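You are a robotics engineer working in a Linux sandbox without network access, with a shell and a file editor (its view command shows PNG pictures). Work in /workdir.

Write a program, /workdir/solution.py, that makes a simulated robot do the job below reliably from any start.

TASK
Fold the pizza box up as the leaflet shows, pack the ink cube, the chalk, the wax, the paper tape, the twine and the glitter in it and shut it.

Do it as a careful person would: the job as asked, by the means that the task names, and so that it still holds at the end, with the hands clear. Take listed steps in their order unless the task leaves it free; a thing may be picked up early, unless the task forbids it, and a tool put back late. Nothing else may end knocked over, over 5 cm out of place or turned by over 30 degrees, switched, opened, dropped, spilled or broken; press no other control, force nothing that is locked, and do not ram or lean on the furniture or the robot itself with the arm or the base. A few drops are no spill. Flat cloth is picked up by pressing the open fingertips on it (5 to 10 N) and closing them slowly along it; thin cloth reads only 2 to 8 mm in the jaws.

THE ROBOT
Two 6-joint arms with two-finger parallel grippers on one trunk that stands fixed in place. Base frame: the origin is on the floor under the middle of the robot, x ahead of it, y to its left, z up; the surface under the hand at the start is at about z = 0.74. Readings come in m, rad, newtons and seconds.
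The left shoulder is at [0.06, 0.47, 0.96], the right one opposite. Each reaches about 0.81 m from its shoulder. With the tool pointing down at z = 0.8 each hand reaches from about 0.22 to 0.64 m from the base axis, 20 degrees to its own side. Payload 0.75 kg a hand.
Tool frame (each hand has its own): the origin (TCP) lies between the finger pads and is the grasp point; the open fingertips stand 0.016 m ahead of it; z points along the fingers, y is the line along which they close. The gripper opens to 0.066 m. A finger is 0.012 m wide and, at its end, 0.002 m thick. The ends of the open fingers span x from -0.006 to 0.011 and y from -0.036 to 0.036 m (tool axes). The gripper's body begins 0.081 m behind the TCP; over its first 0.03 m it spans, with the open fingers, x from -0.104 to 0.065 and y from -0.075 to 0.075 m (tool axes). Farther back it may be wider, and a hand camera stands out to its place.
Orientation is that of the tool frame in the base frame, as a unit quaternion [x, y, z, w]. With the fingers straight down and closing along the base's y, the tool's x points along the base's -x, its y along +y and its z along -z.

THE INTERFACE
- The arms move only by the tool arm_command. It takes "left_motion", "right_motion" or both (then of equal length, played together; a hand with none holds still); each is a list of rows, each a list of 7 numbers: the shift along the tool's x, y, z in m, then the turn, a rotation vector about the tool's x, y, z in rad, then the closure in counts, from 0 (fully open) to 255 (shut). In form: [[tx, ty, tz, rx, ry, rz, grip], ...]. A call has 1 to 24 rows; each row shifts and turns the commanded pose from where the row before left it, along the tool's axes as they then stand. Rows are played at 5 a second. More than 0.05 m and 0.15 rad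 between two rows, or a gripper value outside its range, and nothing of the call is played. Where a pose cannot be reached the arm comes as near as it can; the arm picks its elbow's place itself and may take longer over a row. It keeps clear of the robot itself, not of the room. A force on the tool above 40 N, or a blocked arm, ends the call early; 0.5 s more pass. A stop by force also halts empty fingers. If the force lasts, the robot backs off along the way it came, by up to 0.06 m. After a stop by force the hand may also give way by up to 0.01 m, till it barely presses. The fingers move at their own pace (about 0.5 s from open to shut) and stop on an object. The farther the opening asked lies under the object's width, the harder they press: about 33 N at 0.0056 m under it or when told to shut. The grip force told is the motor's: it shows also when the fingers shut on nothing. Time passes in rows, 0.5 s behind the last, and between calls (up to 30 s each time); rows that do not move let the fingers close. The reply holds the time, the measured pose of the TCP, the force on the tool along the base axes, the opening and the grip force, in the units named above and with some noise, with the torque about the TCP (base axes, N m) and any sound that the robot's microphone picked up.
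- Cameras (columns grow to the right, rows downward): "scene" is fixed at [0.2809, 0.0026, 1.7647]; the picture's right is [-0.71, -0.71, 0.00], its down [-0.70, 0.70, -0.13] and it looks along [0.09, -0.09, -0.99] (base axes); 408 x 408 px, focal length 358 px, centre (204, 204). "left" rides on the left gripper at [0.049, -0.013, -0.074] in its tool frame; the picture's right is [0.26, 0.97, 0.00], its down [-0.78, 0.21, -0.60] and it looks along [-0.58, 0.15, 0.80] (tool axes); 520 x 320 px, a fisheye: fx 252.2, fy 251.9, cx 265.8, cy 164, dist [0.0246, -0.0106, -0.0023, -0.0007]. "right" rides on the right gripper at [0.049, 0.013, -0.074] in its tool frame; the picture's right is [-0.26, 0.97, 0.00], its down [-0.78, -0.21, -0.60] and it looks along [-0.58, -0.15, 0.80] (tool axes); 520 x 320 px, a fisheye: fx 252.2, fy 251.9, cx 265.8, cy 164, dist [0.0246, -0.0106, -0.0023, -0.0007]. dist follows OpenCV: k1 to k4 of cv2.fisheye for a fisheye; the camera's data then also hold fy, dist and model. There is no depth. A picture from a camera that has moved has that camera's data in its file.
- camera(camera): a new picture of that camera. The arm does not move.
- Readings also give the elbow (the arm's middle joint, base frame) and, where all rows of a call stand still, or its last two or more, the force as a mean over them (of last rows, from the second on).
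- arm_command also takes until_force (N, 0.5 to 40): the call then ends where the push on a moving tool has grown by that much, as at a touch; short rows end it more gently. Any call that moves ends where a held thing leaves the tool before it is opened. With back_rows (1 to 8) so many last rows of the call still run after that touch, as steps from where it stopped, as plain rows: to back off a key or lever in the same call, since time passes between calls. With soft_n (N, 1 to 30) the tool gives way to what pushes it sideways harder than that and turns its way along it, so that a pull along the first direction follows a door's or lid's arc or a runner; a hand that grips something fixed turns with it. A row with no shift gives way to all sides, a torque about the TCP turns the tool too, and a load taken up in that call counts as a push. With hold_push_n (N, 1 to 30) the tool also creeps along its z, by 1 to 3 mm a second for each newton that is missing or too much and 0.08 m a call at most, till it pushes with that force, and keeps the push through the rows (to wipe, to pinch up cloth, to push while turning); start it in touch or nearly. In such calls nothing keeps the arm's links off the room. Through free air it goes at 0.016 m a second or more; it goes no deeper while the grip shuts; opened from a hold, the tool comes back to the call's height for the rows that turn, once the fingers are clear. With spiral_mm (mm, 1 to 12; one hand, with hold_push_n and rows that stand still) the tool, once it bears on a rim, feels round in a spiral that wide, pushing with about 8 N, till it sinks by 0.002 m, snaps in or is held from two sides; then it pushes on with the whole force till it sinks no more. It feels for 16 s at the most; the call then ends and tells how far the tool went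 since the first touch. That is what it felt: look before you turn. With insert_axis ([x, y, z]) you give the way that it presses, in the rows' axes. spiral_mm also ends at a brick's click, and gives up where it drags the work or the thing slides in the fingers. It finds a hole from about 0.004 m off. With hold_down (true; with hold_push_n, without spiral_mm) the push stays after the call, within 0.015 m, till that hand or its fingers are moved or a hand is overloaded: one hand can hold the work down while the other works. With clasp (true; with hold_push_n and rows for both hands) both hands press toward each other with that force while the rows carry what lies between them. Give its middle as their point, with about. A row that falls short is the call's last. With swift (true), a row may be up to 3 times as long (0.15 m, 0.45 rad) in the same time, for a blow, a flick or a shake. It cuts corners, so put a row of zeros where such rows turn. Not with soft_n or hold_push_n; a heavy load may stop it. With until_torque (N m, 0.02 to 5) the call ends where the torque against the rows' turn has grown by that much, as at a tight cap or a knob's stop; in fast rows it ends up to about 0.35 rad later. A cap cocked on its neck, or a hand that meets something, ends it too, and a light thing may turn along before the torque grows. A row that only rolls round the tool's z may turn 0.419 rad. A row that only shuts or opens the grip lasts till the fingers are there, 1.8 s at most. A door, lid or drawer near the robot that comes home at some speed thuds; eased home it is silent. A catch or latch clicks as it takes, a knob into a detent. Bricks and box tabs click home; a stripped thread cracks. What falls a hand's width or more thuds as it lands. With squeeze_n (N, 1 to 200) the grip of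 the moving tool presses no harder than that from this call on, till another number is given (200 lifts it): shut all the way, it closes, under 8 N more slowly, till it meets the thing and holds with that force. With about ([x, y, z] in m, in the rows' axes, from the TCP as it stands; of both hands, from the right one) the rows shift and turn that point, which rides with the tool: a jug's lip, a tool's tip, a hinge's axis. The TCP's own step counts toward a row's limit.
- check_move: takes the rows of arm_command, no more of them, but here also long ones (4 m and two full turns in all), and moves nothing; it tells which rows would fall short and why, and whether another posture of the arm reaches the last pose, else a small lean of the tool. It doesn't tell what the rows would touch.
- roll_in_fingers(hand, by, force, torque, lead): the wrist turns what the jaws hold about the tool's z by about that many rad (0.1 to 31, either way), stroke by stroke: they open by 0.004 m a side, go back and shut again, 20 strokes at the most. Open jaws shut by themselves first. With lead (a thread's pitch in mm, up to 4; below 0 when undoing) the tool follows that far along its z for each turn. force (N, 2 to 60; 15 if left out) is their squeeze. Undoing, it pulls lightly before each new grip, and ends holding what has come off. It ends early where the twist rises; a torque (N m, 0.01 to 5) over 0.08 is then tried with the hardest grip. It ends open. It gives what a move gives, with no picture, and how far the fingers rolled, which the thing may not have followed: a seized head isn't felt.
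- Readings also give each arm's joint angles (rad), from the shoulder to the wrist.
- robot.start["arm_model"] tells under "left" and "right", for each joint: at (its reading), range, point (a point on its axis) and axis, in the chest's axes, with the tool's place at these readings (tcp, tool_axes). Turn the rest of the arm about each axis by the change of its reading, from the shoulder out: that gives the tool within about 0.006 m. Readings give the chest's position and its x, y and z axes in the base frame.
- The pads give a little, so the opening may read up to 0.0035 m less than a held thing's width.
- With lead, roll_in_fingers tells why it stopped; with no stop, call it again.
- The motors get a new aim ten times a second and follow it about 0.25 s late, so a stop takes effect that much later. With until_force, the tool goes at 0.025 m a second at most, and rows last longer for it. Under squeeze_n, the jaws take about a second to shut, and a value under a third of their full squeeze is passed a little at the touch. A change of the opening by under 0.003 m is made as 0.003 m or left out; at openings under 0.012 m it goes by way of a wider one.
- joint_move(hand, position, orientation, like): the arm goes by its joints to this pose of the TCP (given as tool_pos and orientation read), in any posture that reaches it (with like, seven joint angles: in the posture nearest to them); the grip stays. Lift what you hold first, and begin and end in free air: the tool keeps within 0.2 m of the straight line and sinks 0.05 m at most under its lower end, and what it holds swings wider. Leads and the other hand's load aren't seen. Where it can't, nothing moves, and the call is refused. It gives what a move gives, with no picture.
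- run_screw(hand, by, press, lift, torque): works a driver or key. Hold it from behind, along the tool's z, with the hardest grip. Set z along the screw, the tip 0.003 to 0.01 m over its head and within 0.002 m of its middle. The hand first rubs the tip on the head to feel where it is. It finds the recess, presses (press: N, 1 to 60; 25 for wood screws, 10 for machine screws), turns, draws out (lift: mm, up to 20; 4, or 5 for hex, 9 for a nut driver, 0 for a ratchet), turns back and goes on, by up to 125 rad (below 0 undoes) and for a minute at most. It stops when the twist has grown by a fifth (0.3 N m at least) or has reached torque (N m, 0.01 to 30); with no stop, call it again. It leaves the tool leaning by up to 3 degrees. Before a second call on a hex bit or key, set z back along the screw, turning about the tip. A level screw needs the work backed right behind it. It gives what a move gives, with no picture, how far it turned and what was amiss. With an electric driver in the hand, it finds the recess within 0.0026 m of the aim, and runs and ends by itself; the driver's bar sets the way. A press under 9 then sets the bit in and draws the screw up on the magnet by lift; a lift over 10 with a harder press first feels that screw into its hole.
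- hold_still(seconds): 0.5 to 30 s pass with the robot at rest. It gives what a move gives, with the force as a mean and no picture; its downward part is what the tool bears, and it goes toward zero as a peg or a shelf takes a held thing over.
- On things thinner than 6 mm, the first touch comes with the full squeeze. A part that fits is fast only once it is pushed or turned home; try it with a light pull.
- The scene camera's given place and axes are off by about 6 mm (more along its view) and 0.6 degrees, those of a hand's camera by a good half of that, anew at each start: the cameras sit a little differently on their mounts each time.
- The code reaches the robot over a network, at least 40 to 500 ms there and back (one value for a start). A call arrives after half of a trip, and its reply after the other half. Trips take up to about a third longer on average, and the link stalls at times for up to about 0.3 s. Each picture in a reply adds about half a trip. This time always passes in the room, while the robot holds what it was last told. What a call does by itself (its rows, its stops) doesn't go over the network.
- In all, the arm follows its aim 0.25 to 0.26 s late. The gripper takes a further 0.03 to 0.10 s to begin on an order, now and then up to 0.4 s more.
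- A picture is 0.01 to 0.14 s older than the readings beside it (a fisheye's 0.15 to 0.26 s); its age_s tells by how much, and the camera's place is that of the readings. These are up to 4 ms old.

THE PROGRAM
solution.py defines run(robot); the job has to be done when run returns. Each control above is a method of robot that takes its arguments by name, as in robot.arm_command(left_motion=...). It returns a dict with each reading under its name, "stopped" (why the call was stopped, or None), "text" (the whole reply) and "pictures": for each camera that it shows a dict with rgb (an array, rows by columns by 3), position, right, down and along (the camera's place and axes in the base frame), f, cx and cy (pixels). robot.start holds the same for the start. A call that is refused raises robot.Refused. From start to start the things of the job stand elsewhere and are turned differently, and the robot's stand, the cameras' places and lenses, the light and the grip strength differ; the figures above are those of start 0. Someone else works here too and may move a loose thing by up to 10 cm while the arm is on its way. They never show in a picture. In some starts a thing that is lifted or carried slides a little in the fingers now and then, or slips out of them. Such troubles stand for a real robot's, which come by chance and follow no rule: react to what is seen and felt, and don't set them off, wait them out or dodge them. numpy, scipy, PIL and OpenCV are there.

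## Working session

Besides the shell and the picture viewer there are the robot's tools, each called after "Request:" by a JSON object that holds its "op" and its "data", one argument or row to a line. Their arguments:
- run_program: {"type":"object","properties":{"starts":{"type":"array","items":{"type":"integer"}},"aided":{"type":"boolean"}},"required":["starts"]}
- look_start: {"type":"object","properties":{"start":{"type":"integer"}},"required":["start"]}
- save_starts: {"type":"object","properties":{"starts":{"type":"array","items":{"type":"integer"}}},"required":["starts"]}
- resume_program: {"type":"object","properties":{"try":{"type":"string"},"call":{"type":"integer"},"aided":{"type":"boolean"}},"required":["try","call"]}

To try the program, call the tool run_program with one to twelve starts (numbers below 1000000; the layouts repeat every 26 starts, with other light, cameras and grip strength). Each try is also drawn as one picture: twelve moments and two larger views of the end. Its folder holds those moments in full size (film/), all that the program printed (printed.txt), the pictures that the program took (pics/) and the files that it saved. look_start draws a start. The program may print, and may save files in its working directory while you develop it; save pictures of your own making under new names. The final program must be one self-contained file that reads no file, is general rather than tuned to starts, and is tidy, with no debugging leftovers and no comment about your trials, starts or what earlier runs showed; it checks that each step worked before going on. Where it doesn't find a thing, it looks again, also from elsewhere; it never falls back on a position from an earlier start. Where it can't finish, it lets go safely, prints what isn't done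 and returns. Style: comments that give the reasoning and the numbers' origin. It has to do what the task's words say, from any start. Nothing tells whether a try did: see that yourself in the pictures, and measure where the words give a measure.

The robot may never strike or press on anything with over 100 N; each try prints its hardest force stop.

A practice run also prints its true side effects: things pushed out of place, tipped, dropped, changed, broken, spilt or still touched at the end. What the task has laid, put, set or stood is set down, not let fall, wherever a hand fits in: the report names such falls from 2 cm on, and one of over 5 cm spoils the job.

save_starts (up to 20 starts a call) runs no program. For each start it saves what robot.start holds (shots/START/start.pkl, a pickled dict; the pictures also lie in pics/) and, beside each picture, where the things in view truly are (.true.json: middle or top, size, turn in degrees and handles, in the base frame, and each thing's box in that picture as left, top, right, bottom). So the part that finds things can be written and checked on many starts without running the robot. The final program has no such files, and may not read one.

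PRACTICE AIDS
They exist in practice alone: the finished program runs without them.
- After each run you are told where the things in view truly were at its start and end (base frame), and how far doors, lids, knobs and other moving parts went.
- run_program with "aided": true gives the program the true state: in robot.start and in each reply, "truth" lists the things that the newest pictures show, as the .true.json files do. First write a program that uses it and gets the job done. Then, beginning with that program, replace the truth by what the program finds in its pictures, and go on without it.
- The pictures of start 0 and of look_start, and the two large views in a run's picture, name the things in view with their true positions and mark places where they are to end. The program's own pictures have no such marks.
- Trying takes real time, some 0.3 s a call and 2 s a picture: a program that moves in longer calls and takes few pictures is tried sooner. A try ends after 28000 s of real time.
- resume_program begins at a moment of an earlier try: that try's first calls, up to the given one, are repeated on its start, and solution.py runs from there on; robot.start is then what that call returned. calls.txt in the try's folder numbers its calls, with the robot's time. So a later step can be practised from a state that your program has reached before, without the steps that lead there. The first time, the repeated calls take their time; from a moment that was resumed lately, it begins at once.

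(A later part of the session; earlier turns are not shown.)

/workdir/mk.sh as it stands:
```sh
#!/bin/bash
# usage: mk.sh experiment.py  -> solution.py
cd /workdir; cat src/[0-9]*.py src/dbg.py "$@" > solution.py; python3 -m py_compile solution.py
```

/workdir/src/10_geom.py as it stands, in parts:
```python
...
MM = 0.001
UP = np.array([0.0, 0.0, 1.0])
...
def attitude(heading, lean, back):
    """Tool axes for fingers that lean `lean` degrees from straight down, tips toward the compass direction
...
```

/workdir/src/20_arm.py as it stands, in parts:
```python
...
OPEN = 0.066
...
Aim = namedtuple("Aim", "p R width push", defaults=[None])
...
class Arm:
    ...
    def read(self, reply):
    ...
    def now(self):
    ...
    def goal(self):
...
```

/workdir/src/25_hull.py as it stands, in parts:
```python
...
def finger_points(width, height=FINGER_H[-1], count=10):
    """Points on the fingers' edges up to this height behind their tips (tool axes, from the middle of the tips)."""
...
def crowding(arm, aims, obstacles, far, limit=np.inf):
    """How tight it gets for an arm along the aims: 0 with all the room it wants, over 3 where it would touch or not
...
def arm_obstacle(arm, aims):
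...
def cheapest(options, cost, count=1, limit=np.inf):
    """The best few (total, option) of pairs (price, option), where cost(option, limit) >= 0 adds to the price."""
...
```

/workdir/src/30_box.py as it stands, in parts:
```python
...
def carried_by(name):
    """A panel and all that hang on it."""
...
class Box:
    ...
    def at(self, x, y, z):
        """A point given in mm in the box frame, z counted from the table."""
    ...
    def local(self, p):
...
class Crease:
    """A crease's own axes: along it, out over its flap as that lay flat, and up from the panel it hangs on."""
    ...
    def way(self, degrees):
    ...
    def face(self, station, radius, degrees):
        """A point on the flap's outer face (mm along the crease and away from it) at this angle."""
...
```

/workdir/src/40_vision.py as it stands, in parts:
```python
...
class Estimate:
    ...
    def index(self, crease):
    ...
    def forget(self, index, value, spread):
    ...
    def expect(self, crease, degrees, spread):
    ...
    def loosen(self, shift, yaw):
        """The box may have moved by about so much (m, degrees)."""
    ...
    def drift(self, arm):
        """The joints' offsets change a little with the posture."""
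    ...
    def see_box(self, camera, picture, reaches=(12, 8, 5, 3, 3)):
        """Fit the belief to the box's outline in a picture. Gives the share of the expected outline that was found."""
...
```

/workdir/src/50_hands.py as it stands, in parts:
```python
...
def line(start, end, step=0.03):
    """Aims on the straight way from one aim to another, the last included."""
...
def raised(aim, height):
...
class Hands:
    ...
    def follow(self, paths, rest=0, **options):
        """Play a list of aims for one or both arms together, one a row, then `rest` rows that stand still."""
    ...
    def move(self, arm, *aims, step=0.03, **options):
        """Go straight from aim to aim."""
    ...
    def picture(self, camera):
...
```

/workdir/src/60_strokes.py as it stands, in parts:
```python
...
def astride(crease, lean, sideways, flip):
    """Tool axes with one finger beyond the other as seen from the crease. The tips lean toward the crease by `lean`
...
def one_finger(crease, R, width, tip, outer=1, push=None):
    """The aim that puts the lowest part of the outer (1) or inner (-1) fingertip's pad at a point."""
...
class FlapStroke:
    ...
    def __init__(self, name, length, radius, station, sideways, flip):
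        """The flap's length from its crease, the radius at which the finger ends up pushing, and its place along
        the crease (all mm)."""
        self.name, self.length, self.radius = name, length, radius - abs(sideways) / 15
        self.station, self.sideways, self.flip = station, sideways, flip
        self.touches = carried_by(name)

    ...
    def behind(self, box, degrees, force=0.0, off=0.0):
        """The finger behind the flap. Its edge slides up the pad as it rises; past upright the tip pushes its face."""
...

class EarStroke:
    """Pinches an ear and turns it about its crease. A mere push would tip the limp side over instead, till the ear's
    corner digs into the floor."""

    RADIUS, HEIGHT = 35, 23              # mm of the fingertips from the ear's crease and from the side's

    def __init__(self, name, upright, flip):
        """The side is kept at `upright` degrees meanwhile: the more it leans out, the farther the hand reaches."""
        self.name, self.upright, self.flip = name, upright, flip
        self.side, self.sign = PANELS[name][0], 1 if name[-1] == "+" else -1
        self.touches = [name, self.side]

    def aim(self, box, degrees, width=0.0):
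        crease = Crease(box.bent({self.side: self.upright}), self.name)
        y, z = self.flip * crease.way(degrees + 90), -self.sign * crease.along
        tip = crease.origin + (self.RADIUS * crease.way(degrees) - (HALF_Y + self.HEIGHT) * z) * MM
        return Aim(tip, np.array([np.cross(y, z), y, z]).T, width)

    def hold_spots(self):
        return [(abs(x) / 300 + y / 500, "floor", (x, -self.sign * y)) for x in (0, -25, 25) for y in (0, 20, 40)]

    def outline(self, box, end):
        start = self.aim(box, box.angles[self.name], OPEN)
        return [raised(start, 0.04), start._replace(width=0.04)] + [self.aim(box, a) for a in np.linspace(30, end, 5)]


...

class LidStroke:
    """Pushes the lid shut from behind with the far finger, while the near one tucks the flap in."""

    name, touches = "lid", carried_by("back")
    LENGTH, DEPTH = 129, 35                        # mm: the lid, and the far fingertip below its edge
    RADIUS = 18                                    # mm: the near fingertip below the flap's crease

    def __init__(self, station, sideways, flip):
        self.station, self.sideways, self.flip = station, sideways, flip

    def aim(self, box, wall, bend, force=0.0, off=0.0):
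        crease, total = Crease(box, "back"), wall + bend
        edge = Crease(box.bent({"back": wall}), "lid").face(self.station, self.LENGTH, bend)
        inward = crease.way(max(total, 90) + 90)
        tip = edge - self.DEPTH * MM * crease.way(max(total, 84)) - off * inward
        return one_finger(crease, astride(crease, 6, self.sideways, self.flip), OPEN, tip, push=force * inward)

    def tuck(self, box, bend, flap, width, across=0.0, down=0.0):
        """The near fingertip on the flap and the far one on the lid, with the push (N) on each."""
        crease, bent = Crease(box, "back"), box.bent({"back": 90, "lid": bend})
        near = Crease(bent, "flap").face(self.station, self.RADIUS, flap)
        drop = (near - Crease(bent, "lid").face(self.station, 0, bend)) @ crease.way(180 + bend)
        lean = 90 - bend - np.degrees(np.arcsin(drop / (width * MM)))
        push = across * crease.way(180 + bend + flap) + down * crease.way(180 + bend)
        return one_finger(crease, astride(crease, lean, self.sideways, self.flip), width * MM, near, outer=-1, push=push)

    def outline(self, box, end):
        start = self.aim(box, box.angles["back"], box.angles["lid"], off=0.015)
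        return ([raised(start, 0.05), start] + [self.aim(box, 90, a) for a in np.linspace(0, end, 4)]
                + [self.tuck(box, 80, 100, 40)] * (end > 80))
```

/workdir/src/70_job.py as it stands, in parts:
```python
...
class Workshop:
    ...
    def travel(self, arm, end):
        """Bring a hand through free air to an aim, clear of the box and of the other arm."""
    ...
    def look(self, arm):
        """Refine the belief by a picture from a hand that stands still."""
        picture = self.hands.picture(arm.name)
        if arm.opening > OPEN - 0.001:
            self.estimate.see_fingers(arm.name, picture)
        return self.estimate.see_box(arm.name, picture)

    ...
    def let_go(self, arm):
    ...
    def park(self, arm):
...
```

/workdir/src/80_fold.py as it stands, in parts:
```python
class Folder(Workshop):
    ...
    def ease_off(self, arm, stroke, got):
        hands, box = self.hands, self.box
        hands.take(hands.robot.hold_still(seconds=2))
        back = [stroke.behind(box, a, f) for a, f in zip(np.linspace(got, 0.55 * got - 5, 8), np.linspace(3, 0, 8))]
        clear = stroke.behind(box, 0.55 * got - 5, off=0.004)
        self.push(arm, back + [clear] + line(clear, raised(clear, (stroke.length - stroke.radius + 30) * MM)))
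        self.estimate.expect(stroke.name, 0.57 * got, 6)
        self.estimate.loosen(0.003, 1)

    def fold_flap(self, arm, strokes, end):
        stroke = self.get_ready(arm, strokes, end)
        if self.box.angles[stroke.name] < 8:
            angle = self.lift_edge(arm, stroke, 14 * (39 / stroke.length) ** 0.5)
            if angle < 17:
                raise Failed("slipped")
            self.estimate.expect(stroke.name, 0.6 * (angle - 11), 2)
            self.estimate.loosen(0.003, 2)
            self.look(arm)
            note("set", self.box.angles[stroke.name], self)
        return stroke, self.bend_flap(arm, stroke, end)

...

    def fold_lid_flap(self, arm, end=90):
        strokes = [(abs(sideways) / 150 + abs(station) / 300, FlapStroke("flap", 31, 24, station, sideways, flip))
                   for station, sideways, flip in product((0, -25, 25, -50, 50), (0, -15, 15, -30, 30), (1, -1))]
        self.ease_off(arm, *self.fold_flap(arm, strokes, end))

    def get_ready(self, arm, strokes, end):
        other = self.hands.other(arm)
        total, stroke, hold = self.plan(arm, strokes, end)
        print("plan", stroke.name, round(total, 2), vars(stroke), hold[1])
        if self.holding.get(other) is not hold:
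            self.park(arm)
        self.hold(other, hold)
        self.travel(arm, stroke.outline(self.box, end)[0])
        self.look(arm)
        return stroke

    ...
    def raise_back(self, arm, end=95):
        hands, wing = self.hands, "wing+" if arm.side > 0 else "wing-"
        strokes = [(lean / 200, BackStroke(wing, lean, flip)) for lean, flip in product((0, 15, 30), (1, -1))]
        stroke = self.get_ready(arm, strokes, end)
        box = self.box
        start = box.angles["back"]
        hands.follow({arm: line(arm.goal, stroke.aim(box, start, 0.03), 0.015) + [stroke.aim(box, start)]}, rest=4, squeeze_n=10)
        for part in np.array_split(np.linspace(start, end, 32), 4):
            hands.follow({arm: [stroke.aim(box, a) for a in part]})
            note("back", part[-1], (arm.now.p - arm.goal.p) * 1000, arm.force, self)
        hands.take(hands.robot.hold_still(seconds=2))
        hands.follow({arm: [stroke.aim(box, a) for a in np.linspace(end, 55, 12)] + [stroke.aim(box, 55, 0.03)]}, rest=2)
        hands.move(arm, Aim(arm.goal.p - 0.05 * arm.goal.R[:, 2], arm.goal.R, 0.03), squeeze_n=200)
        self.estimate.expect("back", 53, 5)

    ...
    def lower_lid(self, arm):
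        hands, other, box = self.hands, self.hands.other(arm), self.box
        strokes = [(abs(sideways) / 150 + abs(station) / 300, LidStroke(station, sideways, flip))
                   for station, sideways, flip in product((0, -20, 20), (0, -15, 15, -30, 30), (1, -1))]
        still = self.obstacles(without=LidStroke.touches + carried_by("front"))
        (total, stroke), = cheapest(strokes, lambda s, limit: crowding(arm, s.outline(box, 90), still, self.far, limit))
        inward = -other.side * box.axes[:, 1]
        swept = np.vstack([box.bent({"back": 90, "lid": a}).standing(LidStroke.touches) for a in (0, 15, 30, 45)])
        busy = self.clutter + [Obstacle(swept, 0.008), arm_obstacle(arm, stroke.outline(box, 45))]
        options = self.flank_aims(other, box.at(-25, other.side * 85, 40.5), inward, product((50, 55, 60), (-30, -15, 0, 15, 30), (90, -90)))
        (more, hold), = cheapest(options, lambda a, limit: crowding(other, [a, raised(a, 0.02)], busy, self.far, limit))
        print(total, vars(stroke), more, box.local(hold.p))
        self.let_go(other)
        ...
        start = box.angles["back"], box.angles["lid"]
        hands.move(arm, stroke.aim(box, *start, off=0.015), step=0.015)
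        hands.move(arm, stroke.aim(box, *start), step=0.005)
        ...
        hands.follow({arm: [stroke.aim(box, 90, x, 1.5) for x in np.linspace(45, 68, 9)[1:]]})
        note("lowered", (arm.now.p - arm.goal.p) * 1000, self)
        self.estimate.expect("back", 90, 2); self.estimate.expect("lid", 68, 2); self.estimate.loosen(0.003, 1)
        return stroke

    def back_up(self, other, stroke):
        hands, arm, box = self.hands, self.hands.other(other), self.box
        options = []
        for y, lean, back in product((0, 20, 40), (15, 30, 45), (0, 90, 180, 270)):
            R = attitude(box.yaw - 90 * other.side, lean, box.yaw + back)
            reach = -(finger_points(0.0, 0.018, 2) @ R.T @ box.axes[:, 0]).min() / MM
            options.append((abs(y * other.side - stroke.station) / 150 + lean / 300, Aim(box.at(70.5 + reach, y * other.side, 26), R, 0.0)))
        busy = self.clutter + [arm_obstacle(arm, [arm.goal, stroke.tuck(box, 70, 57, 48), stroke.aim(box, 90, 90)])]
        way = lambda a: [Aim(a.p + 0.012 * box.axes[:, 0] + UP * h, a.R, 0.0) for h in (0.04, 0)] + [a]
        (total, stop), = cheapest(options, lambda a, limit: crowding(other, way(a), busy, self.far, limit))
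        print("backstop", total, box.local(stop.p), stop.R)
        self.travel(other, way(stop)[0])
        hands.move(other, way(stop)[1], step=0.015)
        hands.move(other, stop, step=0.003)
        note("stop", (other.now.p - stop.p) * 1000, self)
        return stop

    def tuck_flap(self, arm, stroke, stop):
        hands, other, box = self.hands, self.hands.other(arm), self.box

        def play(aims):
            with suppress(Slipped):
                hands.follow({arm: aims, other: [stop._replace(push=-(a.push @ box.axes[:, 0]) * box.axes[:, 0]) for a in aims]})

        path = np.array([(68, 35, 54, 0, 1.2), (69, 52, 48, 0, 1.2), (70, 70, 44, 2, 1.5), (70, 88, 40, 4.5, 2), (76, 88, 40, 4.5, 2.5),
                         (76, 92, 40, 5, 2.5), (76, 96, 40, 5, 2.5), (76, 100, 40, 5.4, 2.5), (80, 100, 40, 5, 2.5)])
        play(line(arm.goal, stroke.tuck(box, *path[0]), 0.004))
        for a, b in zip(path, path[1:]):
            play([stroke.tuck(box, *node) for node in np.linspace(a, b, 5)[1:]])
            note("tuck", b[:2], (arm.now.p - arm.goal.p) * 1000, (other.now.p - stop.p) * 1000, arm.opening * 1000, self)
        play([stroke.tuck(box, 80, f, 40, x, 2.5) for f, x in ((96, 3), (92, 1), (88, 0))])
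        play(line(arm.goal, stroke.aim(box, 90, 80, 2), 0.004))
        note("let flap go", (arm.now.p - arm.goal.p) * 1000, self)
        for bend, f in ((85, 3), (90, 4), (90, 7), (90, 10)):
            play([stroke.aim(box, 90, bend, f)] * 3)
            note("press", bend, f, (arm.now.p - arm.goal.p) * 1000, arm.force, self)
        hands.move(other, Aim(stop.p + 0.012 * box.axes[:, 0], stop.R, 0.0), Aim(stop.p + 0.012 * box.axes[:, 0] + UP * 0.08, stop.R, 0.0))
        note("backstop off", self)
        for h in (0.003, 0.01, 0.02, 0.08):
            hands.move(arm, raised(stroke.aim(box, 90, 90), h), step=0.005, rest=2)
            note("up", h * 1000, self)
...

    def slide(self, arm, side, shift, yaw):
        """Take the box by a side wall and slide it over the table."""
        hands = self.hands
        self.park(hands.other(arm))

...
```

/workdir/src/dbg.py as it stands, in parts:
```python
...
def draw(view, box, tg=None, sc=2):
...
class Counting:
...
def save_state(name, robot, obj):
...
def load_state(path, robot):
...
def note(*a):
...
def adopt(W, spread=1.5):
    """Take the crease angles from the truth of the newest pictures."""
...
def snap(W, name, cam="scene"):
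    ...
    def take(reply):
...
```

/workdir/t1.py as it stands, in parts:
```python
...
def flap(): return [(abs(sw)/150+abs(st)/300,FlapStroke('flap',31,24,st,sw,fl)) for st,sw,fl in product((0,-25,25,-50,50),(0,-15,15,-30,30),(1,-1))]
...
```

```bash
cd /workdir && python3 - <<'E'
import re
p='src/60_strokes.py'; s=open(p).read()
i=s.index('class LidStroke:')
s=s[:i]+'''class LidStroke:
    """Pushes the lid shut from behind with the far finger, while the near one tucks the flap in."""

    name, touches = "lid", carried_by("back")
    LENGTH, DEPTH = 129, 25                        # mm: the lid, and the far fingertip below its edge
    RADIUS = 18                                    # mm: the near fingertip below the flap's crease

    def __init__(self, station, sideways, flip):
        self.station, self.sideways, self.flip = station, sideways, flip

    def aim(self, box, wall, bend, force=0.0, off=0.0):
        """The far fingertip on the lid. The hand leans more and more, which keeps the near one above the flap."""
        crease, total = Crease(box, "back"), wall + bend
        edge = Crease(box.bent({"back": wall}), "lid").face(self.station, self.LENGTH, bend)
        inward = crease.way(max(total, 90) + 90)
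        tip = edge - self.DEPTH * MM * crease.way(max(total, 84)) - off * inward
        R = astride(crease, np.interp(total, [110, 145], [6, 22]), self.sideways, self.flip)
        return one_finger(crease, R, OPEN, tip, push=force * inward)

    def tuck(self, box, bend, flap, width, across=0.0, down=0.0):
        """The near fingertip on the flap and the far one on the lid, with the push (N) on each."""
        crease, bent = Crease(box, "back"), box.bent({"back": 90, "lid": bend})
        near = Crease(bent, "flap").face(self.station, self.RADIUS, flap)
        drop = (near - Crease(bent, "lid").face(self.station, 0, bend)) @ crease.way(180 + bend)
        lean = 90 - bend - np.degrees(np.arcsin(drop / (width * MM)))
        push = across * crease.way(180 + bend + flap) + down * crease.way(180 + bend)
        return one_finger(crease, astride(crease, lean, self.sideways, self.flip), width * MM, near, outer=-1, push=push)

    def outline(self, box, end):
        start = self.aim(box, box.angles["back"], box.angles["lid"], off=0.015)
        return ([raised(start, 0.05), start] + [self.aim(box, 90, a) for a in np.linspace(0, min(end, 68), 4)]
                + [self.tuck(box, 80, 100, 40)] * (end > 80))
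'''
open(p,'w').write(s)
p='src/70_job.py'; s=open(p).read()
s=s.replace("        return self.estimate.see_box(arm.name, picture)","        return self.estimate.see_box(arm.name, picture, (30, 20, 12, 8, 5, 3, 3))")
open(p,'w').write(s)
E
cat > ex/g5.py <<'E'
def err(W):
    t = W.hands.robot.truth.get("box")
    return np.r_[(W.box.origin - t[:3]) * 1000, W.box.yaw - t[3]] if t else "?"

def run(robot):
    robot = Counting(robot)
    W = load_state("/workdir/runs/065_start0/back.pkl", robot); H = W.hands; E = W.estimate
    arm, other = H.right, H.left
    E.forget(32, 0.7415, 0.0001); E.forget(33, 0, 0.0003); E.forget(34, 0, 0.0003)
    for a in H.arms.values():
        for _ in range(25): E.drift(a)
    for n in ("back", "lid", "flap", "wing+", "wing-"): E.expect(n, W.box.angles[n], 5)
    E.loosen(0.005, 3)
    for a in (arm, other):
        s = a.side
        for (x, y, z), hd, lean, back in (((0, 120, 130), -s * 70, 30, -s * 70), ((-40, 80, 130), -s * 40, 25, -s * 20)):
            W.travel(a, Aim(W.box.at(x, s * y, z), attitude(hd, lean, back), OPEN))
            print("share", W.look(a), err(W), {n: round(W.box.angles[n]) for n in ("back", "lid", "flap", "wing+", "wing-")})
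            cv2.imwrite(f"look{robot.n}.png", draw(*E.last[:3]))
            note("look", W)
        W.park(a)
    stroke = W.lower_lid(arm)
    print(err(W))
    box = W.box
    with suppress(Slipped):
        H.follow({arm: line(arm.goal, stroke.tuck(box, 68, 25, 54, 0, 1.2), 0.004)})
    note("over", W)
    with suppress(Slipped):
        H.follow({arm: [stroke.tuck(box, 68, f, w, 0, 1.2) for f, w in np.linspace((25, 54), (55, 48), 6)]})
    note("landed", W)
    W.extra = stroke
    save_state("landed", robot, W)
    snap(W, "landed", "right")
    W.travel(other, Aim(box.at(-40, 200, 100), attitude(box.yaw - 90, 50, box.yaw + 90), OPEN))
    snap(W, "landed2", "left"); note("rest", W)
E
./mk.sh ex/g5.py
```

```text
(no output)
```

Request:
{"op": "resume_program", "data": {
  "try": "065_start0",
  "call": 330,
  "aided": true
}}

```text
start 0: the program ran to its end; ended at 881 s after 27 calls; force stops 0; side effects: kit box flap is still touched; picture: runs/066_start0/film.png
truly, at the start (base frame, m): pizza box middle [0.36, -0.014, 0.741], turned -94.0 degrees; ink cube middle [0.562, 0.249, 0.757], turned 103.0 degrees; pizza box inside top [0.361, -0.014, 0.743], turned -94.0 degrees; chalk middle [0.491, 0.226, 0.757], turned 108.0 degrees; wax middle [0.42, 0.203, 0.757], turned 113.0 degrees; paper tape middle [0.436, -0.245, 0.757], turned 116.0 degrees; twine middle [0.372, -0.283, 0.757], turned 121.0 degrees; glitter middle [0.307, -0.321, 0.757], turned 126.0 degrees; pizza box right side middle [0.353, -0.12, 0.741], turned to 0.0 degrees (shut 90.0, open 0.0); pizza box right back ear middle [0.441, -0.125, 0.741], turned to 0.0 degrees (shut 90.0, open 0.0); second narrow board middle [0.372, -0.283, 0.744], turned 121.0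 degrees; pizza box right front ear middle [0.263, -0.114, 0.741], turned to 0.0 degrees (shut 90.0, open 0.0); pizza box right lid wing middle [0.528, -0.121, 0.741], turned to 0.0 degrees (shut 90.0, open 0.0); pizza box back wall middle [0.448, -0.02, 0.741], turned to -0.0 degrees (shut 90.0, open 0.0); pizza box left side middle [0.366, 0.092, 0.741], turned to 0.0 degrees (shut 90.0, open 0.0); pizza box left front ear middle [0.277, 0.097, 0.741], turned to 0.0 degrees (shut 90.0, open 0.0)
truly, at the end (base frame, m): pizza box middle [0.328, -0.012, 0.741], turned -106.0 degrees; ink cube middle [0.562, 0.249, 0.757], turned 103.0 degrees; chalk middle [0.491, 0.226, 0.757], turned 108.0 degrees; wax middle [0.42, 0.203, 0.757], turned 113.0 degrees; paper tape middle [0.436, -0.245, 0.757], turned 116.0 degrees; twine middle [0.372, -0.283, 0.757], turned 121.0 degrees; glitter middle [0.307, -0.321, 0.757], turned 126.0 degrees; pizza box lid flap middle [0.265, 0.005, 0.818], turned to 41.8 degrees (shut 90.0, open 0.0); pizza box lid middle [0.336, -0.015, 0.802], turned to 69.7 degrees (shut 90.0, open 0.0); pizza box wall top middle [0.264, 0.005, 0.78], turned to 91.2 degrees (shut 90.0, open 0.0); pizza box inner wall middle [0.268, 0.004, 0.761], turned to 87.7 degrees (shut 90.0, open 0.0); pizza box front wall middle [0.261, 0.006, 0.761], turned to 89.2 degrees (shut 90.0, open 0.0); pizza box right lid wing middle [0.307, -0.091, 0.789], turned to 91.2 degrees (shut 90.0, open 0.0); pizza box right front ear middle [0.248, -0.055, 0.761], turned to 89.5 degrees (shut 90.0, open 0.0); pizza box right side middle [0.305, -0.096, 0.761], turned to 89.0 degrees (shut 90.0, open 0.0); pizza box left lid wing middle [0.351, 0.065, 0.789], turned to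 96.1 degrees (shut 90.0, open 0.0)
truly, parts that move: pizza box right side turns from 90 (shut) to 0 (open) degrees: 0 at the start, 0 to 89.3 on the way, 89 at the end; pizza box right back ear turns from 90 (shut) to 0 (open) degrees: 0 at the start, 0 to 89.2 on the way, 85.9 at the end; pizza box right front ear turns from 90 (shut) to 0 (open) degrees: 0 at the start, 0 to 89.5 on the way, 89.5 at the end; pizza box right lid wing turns from 90 (shut) to 0 (open) degrees: 0 at the start, 0 to 93.5 on the way, 91.2 at the end; pizza box back wall turns from 90 (shut) to 0 (open) degrees: -0 at the start, -0.3 to 86.9 on the way, 39.5 at the end; pizza box left side turns from 90 (shut) to 0 (open) degrees: 0 at the start, 0 to 92 on the way, 91.9 at the end; pizza box left front ear turns from 90 (shut) to 0 (open) degrees: 0 at the start, 0 to 89.5 on the way, 89.5 at the end; pizza box lid turns from 90 (shut) to 0 (open) degrees: 0.1 at the start, 0 to 69.9 on the way, 69.7 at the end
share 0.6988304093567251 [ 0.7 -1.8  0.5 -0.5] {'back': 40, 'lid': 0, 'flap': 42, 'wing+': 102, 'wing-': 93}
[332] look | T: front=89 top=91 inner=88 back=40 side-=89 be-=86 wing-=91 [332. -15. -14.   0.]
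share 0.6897810218978102 [ 1.  -2.4  0.5 -0.4] {'back': 40, 'lid': 0, 'flap': 41, 'wing+': 102, 'wing-': 93}
[334] look | T: front=89 top=91 inner=88 back=40 side+=89 side-=89 fe-=90 be-=86 wing-=91 [332. -15. -14.   0.]
share 0.7047970479704797 [-1.7 -1.   0.5  0.2] {'back': 40, 'lid': 0, 'flap': 42, 'wing+': 102, 'wing-': 97}
[337] look | T: front=89 top=91 inner=88 back=40 side+=89 be+=86 wing+=96 [332. -15. -14.   0.]
share 0.46120689655172414 [-2.1 -0.9  0.5  0.3] {'back': 40, 'lid': 0, 'flap': 42, 'wing+': 102, 'wing-': 97}
[339] look | T: front=89 top=91 inner=88 side+=89 fe+=90 be+=86 wing+=96 fe-=90 [332. -15. -14.   0.]
0.2759903939585274 {'station': -20, 'sideways': 15, 'flip': -1} 0.0 [-33.3  68.   40. ]
[345] before 40.5 -0.7 | T: front=89 top=91 inner=88 flap=42 side+=92 fe+=90 be+=88 wing-=91 [333. -15. -14.   0.]
[348] lid [90  0] [-4.4  1.2  3.6] [12.  11.2 -1.3] | T: front=89 top=91 inner=88 lid=6 flap=42 side+=92 fe+=90 be+=89 wing-=91 [333. -16. -14.   0.]
[349] lid [90 25] [-3.2 -2.   1. ] [1.9 0.5 4.1] | T: front=89 top=91 inner=88 lid=25 flap=42 side+=92 fe+=90 wing+=96 wing-=91 [332. -16. -14.   0.]
[350] lid [90 45] [-2.3 -2.7 -0.1] [-0.7 -1.6  3.4] | T: front=89 top=91 inner=88 lid=45 flap=42 side+=92 fe+=90 wing+=96 wing-=91 [332. -16. -14.   0.]
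[352] lowered [-3.3 -1.8 -0.5] | T: front=89 top=91 inner=88 lid=67 flap=42 side+=92 wing+=96 fe-=90 wing-=91 [326. -12. -15.   0.]
[ 3.7 -4.4  0.5  1.2]
[353] over | T: front=89 top=91 inner=88 lid=66 flap=42 side+=92 wing+=96 fe-=90 wing-=91 [325. -12. -16.   0.]
[354] landed | T: front=89 top=91 inner=88 lid=70 flap=42 side+=92 wing+=96 fe-=90 wing-=91 [328. -12. -16.   0.]
checkpoint landed call 354
[357] rest | T: front=89 top=91 inner=88 lid=70 flap=42 side-=89 fe-=90 wing-=91 [328. -12. -16.   0.]
```

```bash
cd /workdir && cat mont.py; ls runs/066_start0; python3 - <<'E'
import cv2,numpy as np
d='/workdir/runs/066_start0/'
ims=[cv2.imread(d+n) for n in ('landed.png','landed2.png')]
cv2.imwrite('v/m.png',np.vstack(ims))
E
```

```text
import sys,cv2,numpy as np
# usage: mont.py out scale cols rot files...
out,sc,cols,rot=sys.argv[1],float(sys.argv[2]),int(sys.argv[3]),int(sys.argv[4])
ims=[]
for f in sys.argv[5:]:
    im=cv2.imread(f)
    if rot and ('left' in f or 'right' in f): im=im[::-1,::-1]
    im=cv2.resize(im,None,fx=sc,fy=sc,interpolation=cv2.INTER_CUBIC if sc>1 else cv2.INTER_AREA)
    cv2.putText(im,f.split('/')[-1][:-4],(3,14),0,0.5,(0,0,255),1)
    ims.append(im)
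H=max(i.shape[0] for i in ims);W=max(i.shape[1] for i in ims)
ims=[np.pad(i,((0,H-i.shape[0]),(0,W-i.shape[1]),(0,0))) for i in ims]
while len(ims)%cols: ims.append(ims[0]*0)
cv2.imwrite(out,np.vstack([np.hstack(ims[i:i+cols]) for i in range(0,len(ims),cols)]))
calls.txt
film
film.png
landed.pkl
landed.png
landed2.png
look332.png
look334.png
look337.png
look339.png
pics
printed.txt
solution.py
```

View /workdir/v/m.png

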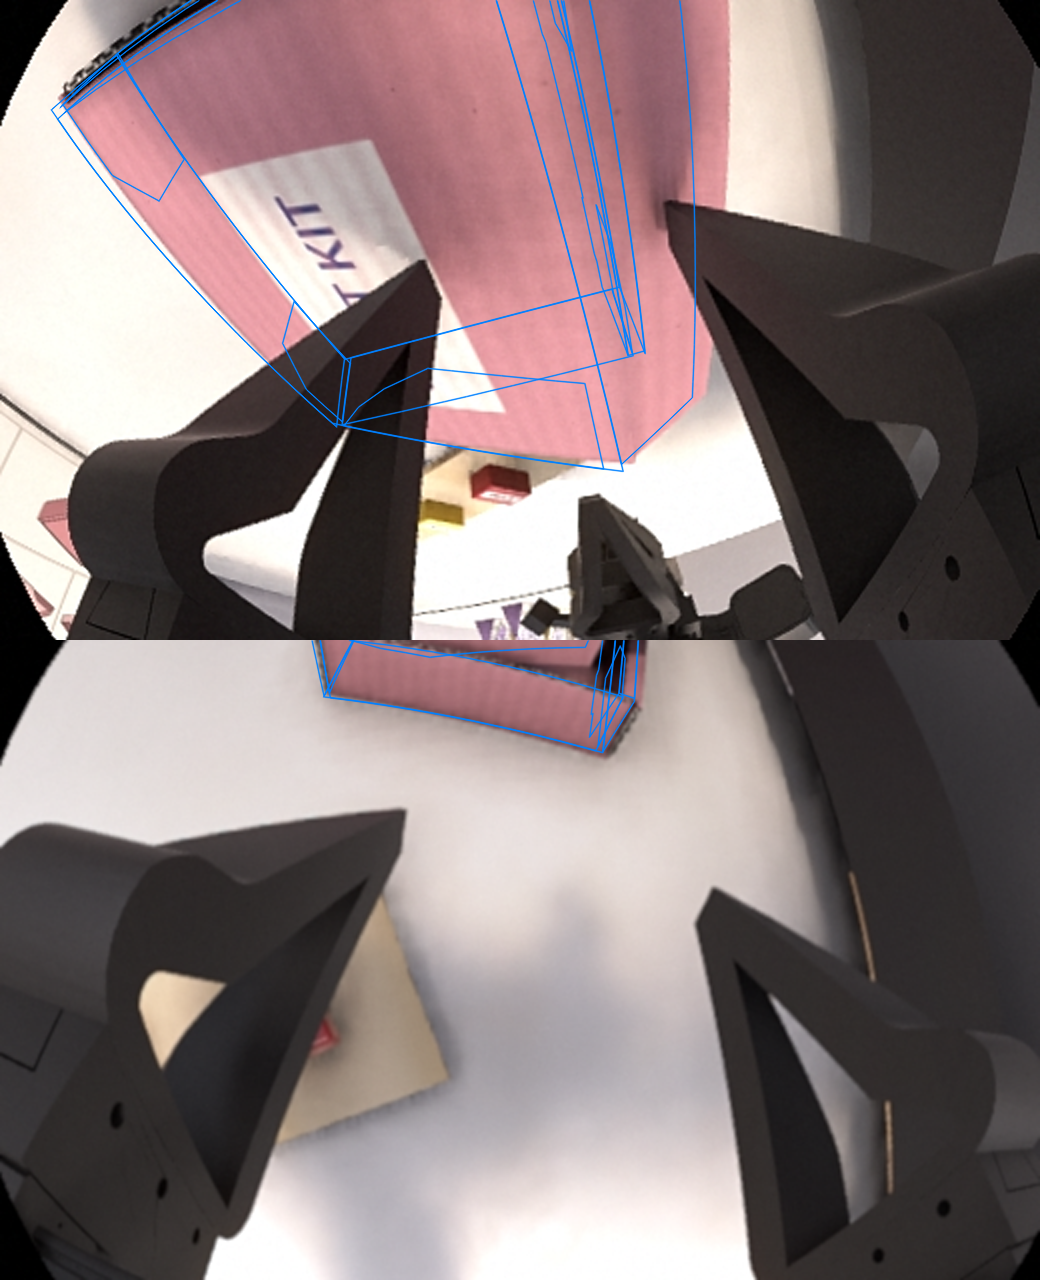

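```bash
cd /workdir && cat >> src/dbg.py <<'E'


def err(W):
    t = W.hands.robot.truth.get("box")
    return np.r_[(W.box.origin - t[:3]) * 1000, W.box.yaw - t[3]] if t else "?"
E
cat > ex/g6.py <<'E'
def run(robot):
    robot = Counting(robot)
    W = load_state("/workdir/runs/066_start0/landed.pkl", robot); H = W.hands; E = W.estimate
    arm, other, stroke = H.right, H.left, W.extra
    E.loosen(0.005, 2); E.expect("back", 88, 3); E.expect("lid", 70, 3)
    print(W.look(arm), err(W), {n: round(W.box.angles[n]) for n in ("back", "lid", "flap", "wing+", "wing-")})
    cv2.imwrite(f"look{robot.n}.png", draw(*E.last[:3]))
    box = W.box
    options = []
    for lean, back in product((15, 30, 45), (0, 90, 180, 270)):
        R = attitude(box.yaw - 90 * other.side, lean, box.yaw + back)
        reach = -(finger_points(0.0, 0.018, 2) @ R.T @ box.axes[:, 0]).min() / MM
        options.append((lean / 300, Aim(box.at(70.5 + reach, stroke.station, 26), R, 0.0)))
    busy = W.clutter + [arm_obstacle(arm, [arm.goal, stroke.tuck(box, 70, 100, 40), stroke.tuck(box, 80, 100, 40)])]
    way = lambda a: [Aim(a.p + 0.012 * box.axes[:, 0] + UP * h, a.R, 0.0) for h in (0.04, 0)] + [a]
    (total, stop), = cheapest(options, lambda a, limit: crowding(other, way(a), busy, W.far, limit))
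    print("backstop", total, box.local(stop.p), stop.R)
    W.travel(other, way(stop)[0])
    H.move(other, way(stop)[1], step=0.015)
    H.move(other, stop, step=0.003)
    note("stop", (other.now.p - stop.p) * 1000, W)

    def play(aims):
        with suppress(Slipped):
            H.follow({arm: aims, other: [stop._replace(push=-(a.push @ box.axes[:, 0]) * box.axes[:, 0]) for a in aims]})

    path = np.array([(69, 50, 48, 1, 0.5), (69, 62, 46, 3, 0), (70, 75, 43, 4.5, 0), (70, 88, 40, 5, 0), (72, 94, 40, 5, 0.5),
                     (75, 96, 40, 5, 1.5), (76, 100, 40, 5.4, 2.5), (80, 100, 40, 5, 2.5)])
    play(line(arm.goal, stroke.tuck(box, *path[0]), 0.004))
    for a, b in zip(path, path[1:]):
        play([stroke.tuck(box, *node) for node in np.linspace(a, b, 5)[1:]])
        note("tuck", b[:2], (arm.now.p - arm.goal.p) * 1000, (other.now.p - stop.p) * 1000, arm.opening * 1000, W)
    W.extra = stroke, tuple(stop)
    save_state("tucked", robot, W)
    snap(W, "tucked", "right"); note("rest", W)
E
./mk.sh ex/g6.py
```

```text
(no output)
```

Request:
{"op": "resume_program", "data": {
  "try": "066_start0",
  "call": 354,
  "aided": true
}}

```text
start 0: the program ran to its end; ended at 897 s after 13 calls; force stops 0; side effects: kit box lid is still touched; kit box back is still touched; picture: runs/067_start0/film.png
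truly, at the start (base frame, m): pizza box middle [0.36, -0.014, 0.741], turned -94.0 degrees; ink cube middle [0.562, 0.249, 0.757], turned 103.0 degrees; pizza box inside top [0.361, -0.014, 0.743], turned -94.0 degrees; chalk middle [0.491, 0.226, 0.757], turned 108.0 degrees; wax middle [0.42, 0.203, 0.757], turned 113.0 degrees; paper tape middle [0.436, -0.245, 0.757], turned 116.0 degrees; twine middle [0.372, -0.283, 0.757], turned 121.0 degrees; glitter middle [0.307, -0.321, 0.757], turned 126.0 degrees; pizza box right side middle [0.353, -0.12, 0.741], turned to 0.0 degrees (shut 90.0, open 0.0); pizza box right back ear middle [0.441, -0.125, 0.741], turned to 0.0 degrees (shut 90.0, open 0.0); second narrow board middle [0.372, -0.283, 0.744], turned 121.0 degrees; pizza box right front ear middle [0.263, -0.114, 0.741], turned to 0.0 degrees (shut 90.0, open 0.0); pizza box right lid wing middle [0.528, -0.121, 0.741], turned to 0.0 degrees (shut 90.0, open 0.0); pizza box back wall middle [0.448, -0.02, 0.741], turned to -0.0 degrees (shut 90.0, open 0.0); pizza box left side middle [0.366, 0.092, 0.741], turned to 0.0 degrees (shut 90.0, open 0.0); pizza box left front ear middle [0.277, 0.097, 0.741], turned to 0.0 degrees (shut 90.0, open 0.0)
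truly, at the end (base frame, m): pizza box middle [0.305, -0.023, 0.741], turned -95.0 degrees; ink cube middle [0.562, 0.249, 0.757], turned 103.0 degrees; pizza box inside top [0.306, -0.023, 0.743], turned -95.0 degrees; chalk middle [0.491, 0.226, 0.757], turned 108.0 degrees; wax middle [0.42, 0.203, 0.757], turned 113.0 degrees; paper tape middle [0.436, -0.245, 0.757], turned 116.0 degrees; twine middle [0.372, -0.283, 0.757], turned 121.0 degrees; glitter middle [0.307, -0.321, 0.757], turned 126.0 degrees; pizza box back wall middle [0.373, -0.029, 0.761], turned to 90.5 degrees (shut 90.0, open 0.0); pizza box lid middle [0.309, -0.024, 0.783], turned to 86.9 degrees (shut 90.0, open 0.0); pizza box right back ear middle [0.364, -0.093, 0.761], turned to 89.8 degrees (shut 90.0, open 0.0); pizza box lid flap middle [0.231, -0.017, 0.782], turned to 20.0 degrees (shut 90.0, open 0.0); pizza box right lid wing middle [0.299, -0.105, 0.769], turned to 91.2 degrees (shut 90.0, open 0.0); pizza box right side middle [0.297, -0.11, 0.761], turned to 89.0 degrees (shut 90.0, open 0.0); pizza box left side middle [0.312, 0.062, 0.761], turned to 91.9 degrees (shut 90.0, open 0.0); second narrow board middle [0.372, -0.283, 0.744], turned 121.0 degrees
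truly, parts that move: pizza box right side turns from 90 (shut) to 0 (open) degrees: 0 at the start, 0 to 89.1 on the way, 89 at the end; pizza box right back ear turns from 90 (shut) to 0 (open) degrees: 0 at the start, 0 to 90 on the way, 89.8 at the end; pizza box right front ear turns from 90 (shut) to 0 (open) degrees: 0 at the start, 0 to 89.5 on the way, 89.5 at the end; pizza box right lid wing turns from 90 (shut) to 0 (open) degrees: 0 at the start, 0 to 91.2 on the way, 91.2 at the end; pizza box back wall turns from 90 (shut) to 0 (open) degrees: -0 at the start, -0 to 90.6 on the way, 90.5 at the end; pizza box left side turns from 90 (shut) to 0 (open) degrees: 0 at the start, 0 to 92 on the way, 91.9 at the end; pizza box left front ear turns from 90 (shut) to 0 (open) degrees: 0 at the start, 0 to 0 on the way, 0 at the end; pizza box wall top turns from 90 (shut) to 0 (open) degrees: 91.3 at the start, 91.2 to 91.3 on the way, 91.2 at the end
0.521505376344086 [-4.6 -4.7  0.5  0.4] {'back': 90, 'lid': 70, 'flap': 46, 'wing+': 102, 'wing-': 96}
backstop 0.47666245665785734 [ 79.8 -20.   26. ] [[-0.2 -1.  -0.2]
 [-0.7  0.3 -0.7]
 [ 0.7  0.  -0.7]]
[358] stop [6.  1.6 1.4] | T: front=89 top=91 inner=88 back=91 lid=70 flap=42 be+=90 be-=90 [324.  -9. -13.   0.]
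[360] tuck [69. 62.] [-1.9 -3.1 -1.2] [2.5 2.4 2. ] 45.8 | T: front=89 top=91 inner=88 back=91 lid=73 flap=42 be+=90 be-=90 [321.  -9. -12.   0.]
[361] tuck [70. 75.] [ 0.3 -5.1 -1.8] [-1.6  1.6  2.5] 43.2 | T: front=89 top=91 inner=88 back=91 lid=77 flap=42 be+=90 be-=90 [319. -14.  -9.   0.]
[362] tuck [70. 88.] [12.3 -9.2  0.5] [-15.5  -5.2   2.6] 40.2 | T: front=89 top=91 inner=88 back=91 lid=75 flap=42 be+=90 be-=90 [307. -23.  -6.   0.]
[363] tuck [72. 94.] [12.6 -8.9 -0.3] [-15.9  -5.    2.2] 40.2 | T: front=89 top=91 inner=88 back=91 lid=78 flap=42 be+=90 be-=90 [306. -23.  -6.   0.]
[364] tuck [75. 96.] [ 10.6 -10.9  -2.8] [-17.2  -4.4   1.1] 40.2 | T: front=89 top=91 inner=88 back=91 lid=83 flap=42 be+=90 be-=90 [305. -23.  -5.   0.]
[365] tuck [ 76. 100.] [ 11.  -11.5  -2.5] [-17.5  -4.3   0.9] 40.2 | T: front=89 top=91 inner=88 back=91 lid=84 flap=42 be+=90 be-=90 [305. -23.  -5.   0.]
[366] tuck [ 80. 100.] [ 12.2 -10.6   2.2] [-17.1  -3.8   0.8] 39.8 | T: front=89 top=91 inner=88 back=90 lid=87 flap=21 be+=90 be-=90 [305. -23.  -5.   0.]
checkpoint tucked call 366
[367] rest | T: top=91 inner=88 back=90 lid=87 flap=20 be+=90 be-=90 wing-=91 [305. -23.  -5.   0.]
```

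```bash
cd /workdir && python3 - <<'E'
p='src/60_strokes.py'; s=open(p).read()
i=s.index('    def tuck(self, box, bend, flap, width')
s=s[:i]+'''    def jig(self, box, bend, short=0.0, along=0.0, down=1.0):
        """The far fingertip on the lid and the near pad flat on the bent flap, or `short` mm before it. Once the pad
        touches the flap's root it sets the flap's angle, however hard it pushes along the lid (N)."""
        crease, bent = Crease(box, "back"), box.bent({"back": 90, "lid": bend})
        forward = crease.way(90 + bend)
        near = Crease(bent, "flap").face(self.station, self.RADIUS, self.BENT) + short * MM * forward
        R = astride(crease, 180 - bend - self.BENT, self.sideways, self.flip)
        return one_finger(crease, R, OPEN, near, outer=-1, push=down * crease.way(180 + bend) - along * forward)

    def outline(self, box, end):
        start = self.aim(box, box.angles["back"], box.angles["lid"], off=0.015)
        return ([raised(start, 0.05), start] + [self.aim(box, 90, a) for a in np.linspace(0, min(end, 68), 4)]
                + [self.jig(box, 70, 38), self.jig(box, 81)] * (end > 80))
'''
s=s.replace('''    RADIUS = 18                                    # mm: the near fingertip below the flap's crease
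''','''    BENT, RADIUS = 105, 15.7                       # the flap's angle, and the near fingertip below its crease (mm)
''')
s=s.replace('''class EarStroke:''','''class LidFlapStroke(FlapStroke):
    """The lid's flap must stay springy, so its bend has to be exact: the pad ends flat on it, down to its root."""

    def __init__(self, station, sideways, flip):
        super().__init__("flap", 31, 5, station, sideways, flip)

    def hand(self, crease, degrees, tip, push):
        R = astride(crease, np.interp(degrees, [60, 100], [self.LEAN, 14]), self.sideways, self.flip)
        return one_finger(crease, R, np.interp(degrees, [40, 80], [OPEN, 0.036]), tip, push=push)


class EarStroke:''')
s=s.replace("self.name, self.length, self.radius = name, length, radius - abs(sideways) / 15","self.name, self.length, self.radius = name, length, max(5, radius - abs(sideways) / 15)")
open(p,'w').write(s)
p='src/80_fold.py'; s=open(p).read()
i=s.index('    def fold_lid_flap'); j=s.index('    def get_ready')
s=s[:i]+'''    def fold_lid_flap(self, arm, end=104):
        strokes = [(abs(sideways) / 150 + abs(station) / 300, LidFlapStroke(station, sideways, flip))
                   for station, sideways, flip in product((0, -25, 25, -50, 50), (0, -15, 15, -30, 30), (1, -1))]
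        stroke, got = self.fold_flap(arm, strokes, end)
        for force in (6, 8, 10):
            self.push(arm, [stroke.behind(self.box, end, force)] * 2, rest=1)
            note("root", force, self)
        self.ease_off(arm, stroke, end)

'''+s[j:]
s=s.replace('''        self.estimate.expect(stroke.name, 0.57 * got, 6)
        self.estimate.loosen(0.003, 1)
''','''        self.estimate.expect(stroke.name, 0.57 * got, 6)
        self.estimate.loosen(0.006, 3)
        self.hands.move(arm, arm.goal._replace(width=OPEN), rest=2)
        self.look(arm)
''')
s=s.replace('''            self.estimate.loosen(0.003, 2)
            self.look(arm)
            note("set", self.box.angles[stroke.name], self)''','''            self.estimate.loosen(0.006, 4)
            self.look(arm)
            note("set", self.box.angles[stroke.name], err(self), self)''')
s=s.replace('self.estimate.expect("back", 53, 5)','self.estimate.expect("back", 42, 5)')
i=s.index('    def back_up('); j=s.index('    def slide(')
s=s[:i]+'''    def back_up(self, other, stroke):
        arm, box, options = self.hands.other(other), self.box, []
        for lean, back in product((15, 30, 45), (0, 90, 180, 270)):
            R = attitude(box.yaw - 90 * other.side, lean, box.yaw + back)
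            reach = -(finger_points(0.0, 0.018, 2) @ R.T @ box.axes[:, 0]).min() / MM
            options.append((lean / 300, Aim(box.at(70.5 + reach, stroke.station, 26), R, 0.0)))
        busy = self.clutter + [arm_obstacle(arm, [arm.goal, stroke.jig(box, 70), stroke.jig(box, 81)])]
        way = lambda a: [Aim(a.p + 0.012 * box.axes[:, 0] + UP * h, a.R, 0.0) for h in (0.04, 0)] + [a]
        (total, stop), = cheapest(options, lambda a, limit: crowding(other, way(a), busy, self.far, limit))
        print("backstop", total, box.local(stop.p))
        self.travel(other, way(stop)[0])
        self.hands.move(other, way(stop)[1], step=0.015)
        self.hands.move(other, stop, step=0.003)
        note("stop", (other.now.p - stop.p) * 1000, self)
        return stop

    def tuck_flap(self, arm, stroke, stop):
        hands, other, box = self.hands, self.hands.other(arm), self.box
        ahead = box.axes[:, 0]
        # The lid's angle, the pad's way to go (mm), the push along the lid and down on it (N).
        path = np.array([(70, 38, 0, 1), (70, 16, 0, 1), (70, 8, 0, 1), (70, 0, 0, 0.5), (70, 0, 4, 0.5), (70, 0, 8, 0.5),
                         (75, 0, 8, 1), (81, 0, 8, 1.5), (81, 0, 3, 2), (81, 8, 0, 2)])
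        for a, b in zip(path, path[1:]):
            aims = [stroke.jig(box, *node) for node in np.linspace(a, b, 6)[1:]]
            with suppress(Slipped):
                hands.follow({arm: aims, other: [stop._replace(push=-max(0, a.push @ ahead) * ahead) for a in aims]})
            note("tuck", b, (arm.now.p - arm.goal.p) * 1000, (other.now.p - stop.p) * 1000, self)
        hands.move(arm, stroke.aim(box, 90, 81, 2), step=0.004)
        note("let flap go", (arm.now.p - arm.goal.p) * 1000, self)
        for bend, f in ((85, 3), (90, 4), (90, 7), (90, 10)):
            hands.follow({arm: [stroke.aim(box, 90, bend, f)] * 3})
            note("press", bend, f, (arm.now.p - arm.goal.p) * 1000, arm.force, self)
        hands.move(other, Aim(stop.p + 0.012 * ahead, stop.R, 0.0), Aim(stop.p + 0.012 * ahead + UP * 0.08, stop.R, 0.0))
        note("backstop off", self)
        for h in (0.003, 0.01, 0.02, 0.08):
            hands.move(arm, raised(stroke.aim(box, 90, 90), h), step=0.005, rest=2)
            note("up", h * 1000, self)
        self.estimate.expect("lid", 88, 3); self.estimate.expect("flap", 88, 3)

'''+s[j:]
s=s.replace('''        note("lowered", (arm.now.p - arm.goal.p) * 1000, self)
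        self.estimate.expect("back", 90, 2); self.estimate.expect("lid", 68, 2); self.estimate.loosen(0.003, 1)
''','''        note("lowered", (arm.now.p - arm.goal.p) * 1000, self)
        self.estimate.expect("back", 89, 2); self.estimate.expect("lid", 68, 3); self.estimate.loosen(0.006, 2)
        print(self.look(arm), err(self), self.box.angles["lid"], self.box.angles["flap"])
        hands.move(arm, stroke.jig(self.box, 70, 38), step=0.004)
        note("jig", self)
''')
s=s.replace("for station, sideways, flip in product((0, -20, 20), (0, -15, 15, -30, 30), (1, -1))]\n        still","for station, sideways, flip in product((0,), (0, -15, 15, -30, 30), (1, -1))]\n        still")
open(p,'w').write(s)
E
cat > ex/g7.py <<'E'
def run(robot):
    robot = Counting(robot)
    W = load_state("/workdir/runs/061_start0/wing-.pkl", robot); H = W.hands; E = W.estimate
    E.forget(32, 0.7415, 0.0001); E.forget(33, 0, 0.0003); E.forget(34, 0, 0.0003)
    for a in H.arms.values():
        for _ in range(25): E.drift(a)
    E.loosen(0.008, 4)
    W.look(H.right); print(err(W)); E.see_box("scene", H.picture("scene")); print(err(W))
    W.fold_lid_flap(H.right)
    snap(W, "flap", "right"); note("rest", W.box.angles["flap"], err(W), W); adopt(W)
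    W.park(H.right); W.let_go(H.left)
    W.slide(H.left, "side+", np.array([0.03, 0, 0]), 8)
    W.raise_back(H.right)
    snap(W, "back", "right"); note("rest", W); adopt(W)
    W.park(H.right); W.park(H.left)
    save_state("back", robot, W)
    stroke = W.lower_lid(H.right)
    stop = W.back_up(H.left, stroke)
    W.extra = stroke, tuple(stop)
    save_state("lowered", robot, W)
    snap(W, "lowered", "right"); note("rest", W)
    W.tuck_flap(H.right, stroke, stop)
    snap(W, "shut", "right"); note("rest", W)
    H.take(robot.hold_still(seconds=10))
    snap(W, "shut2", "right"); note("rest", W)
E
./mk.sh ex/g7.py
```

```text
(no output)
```

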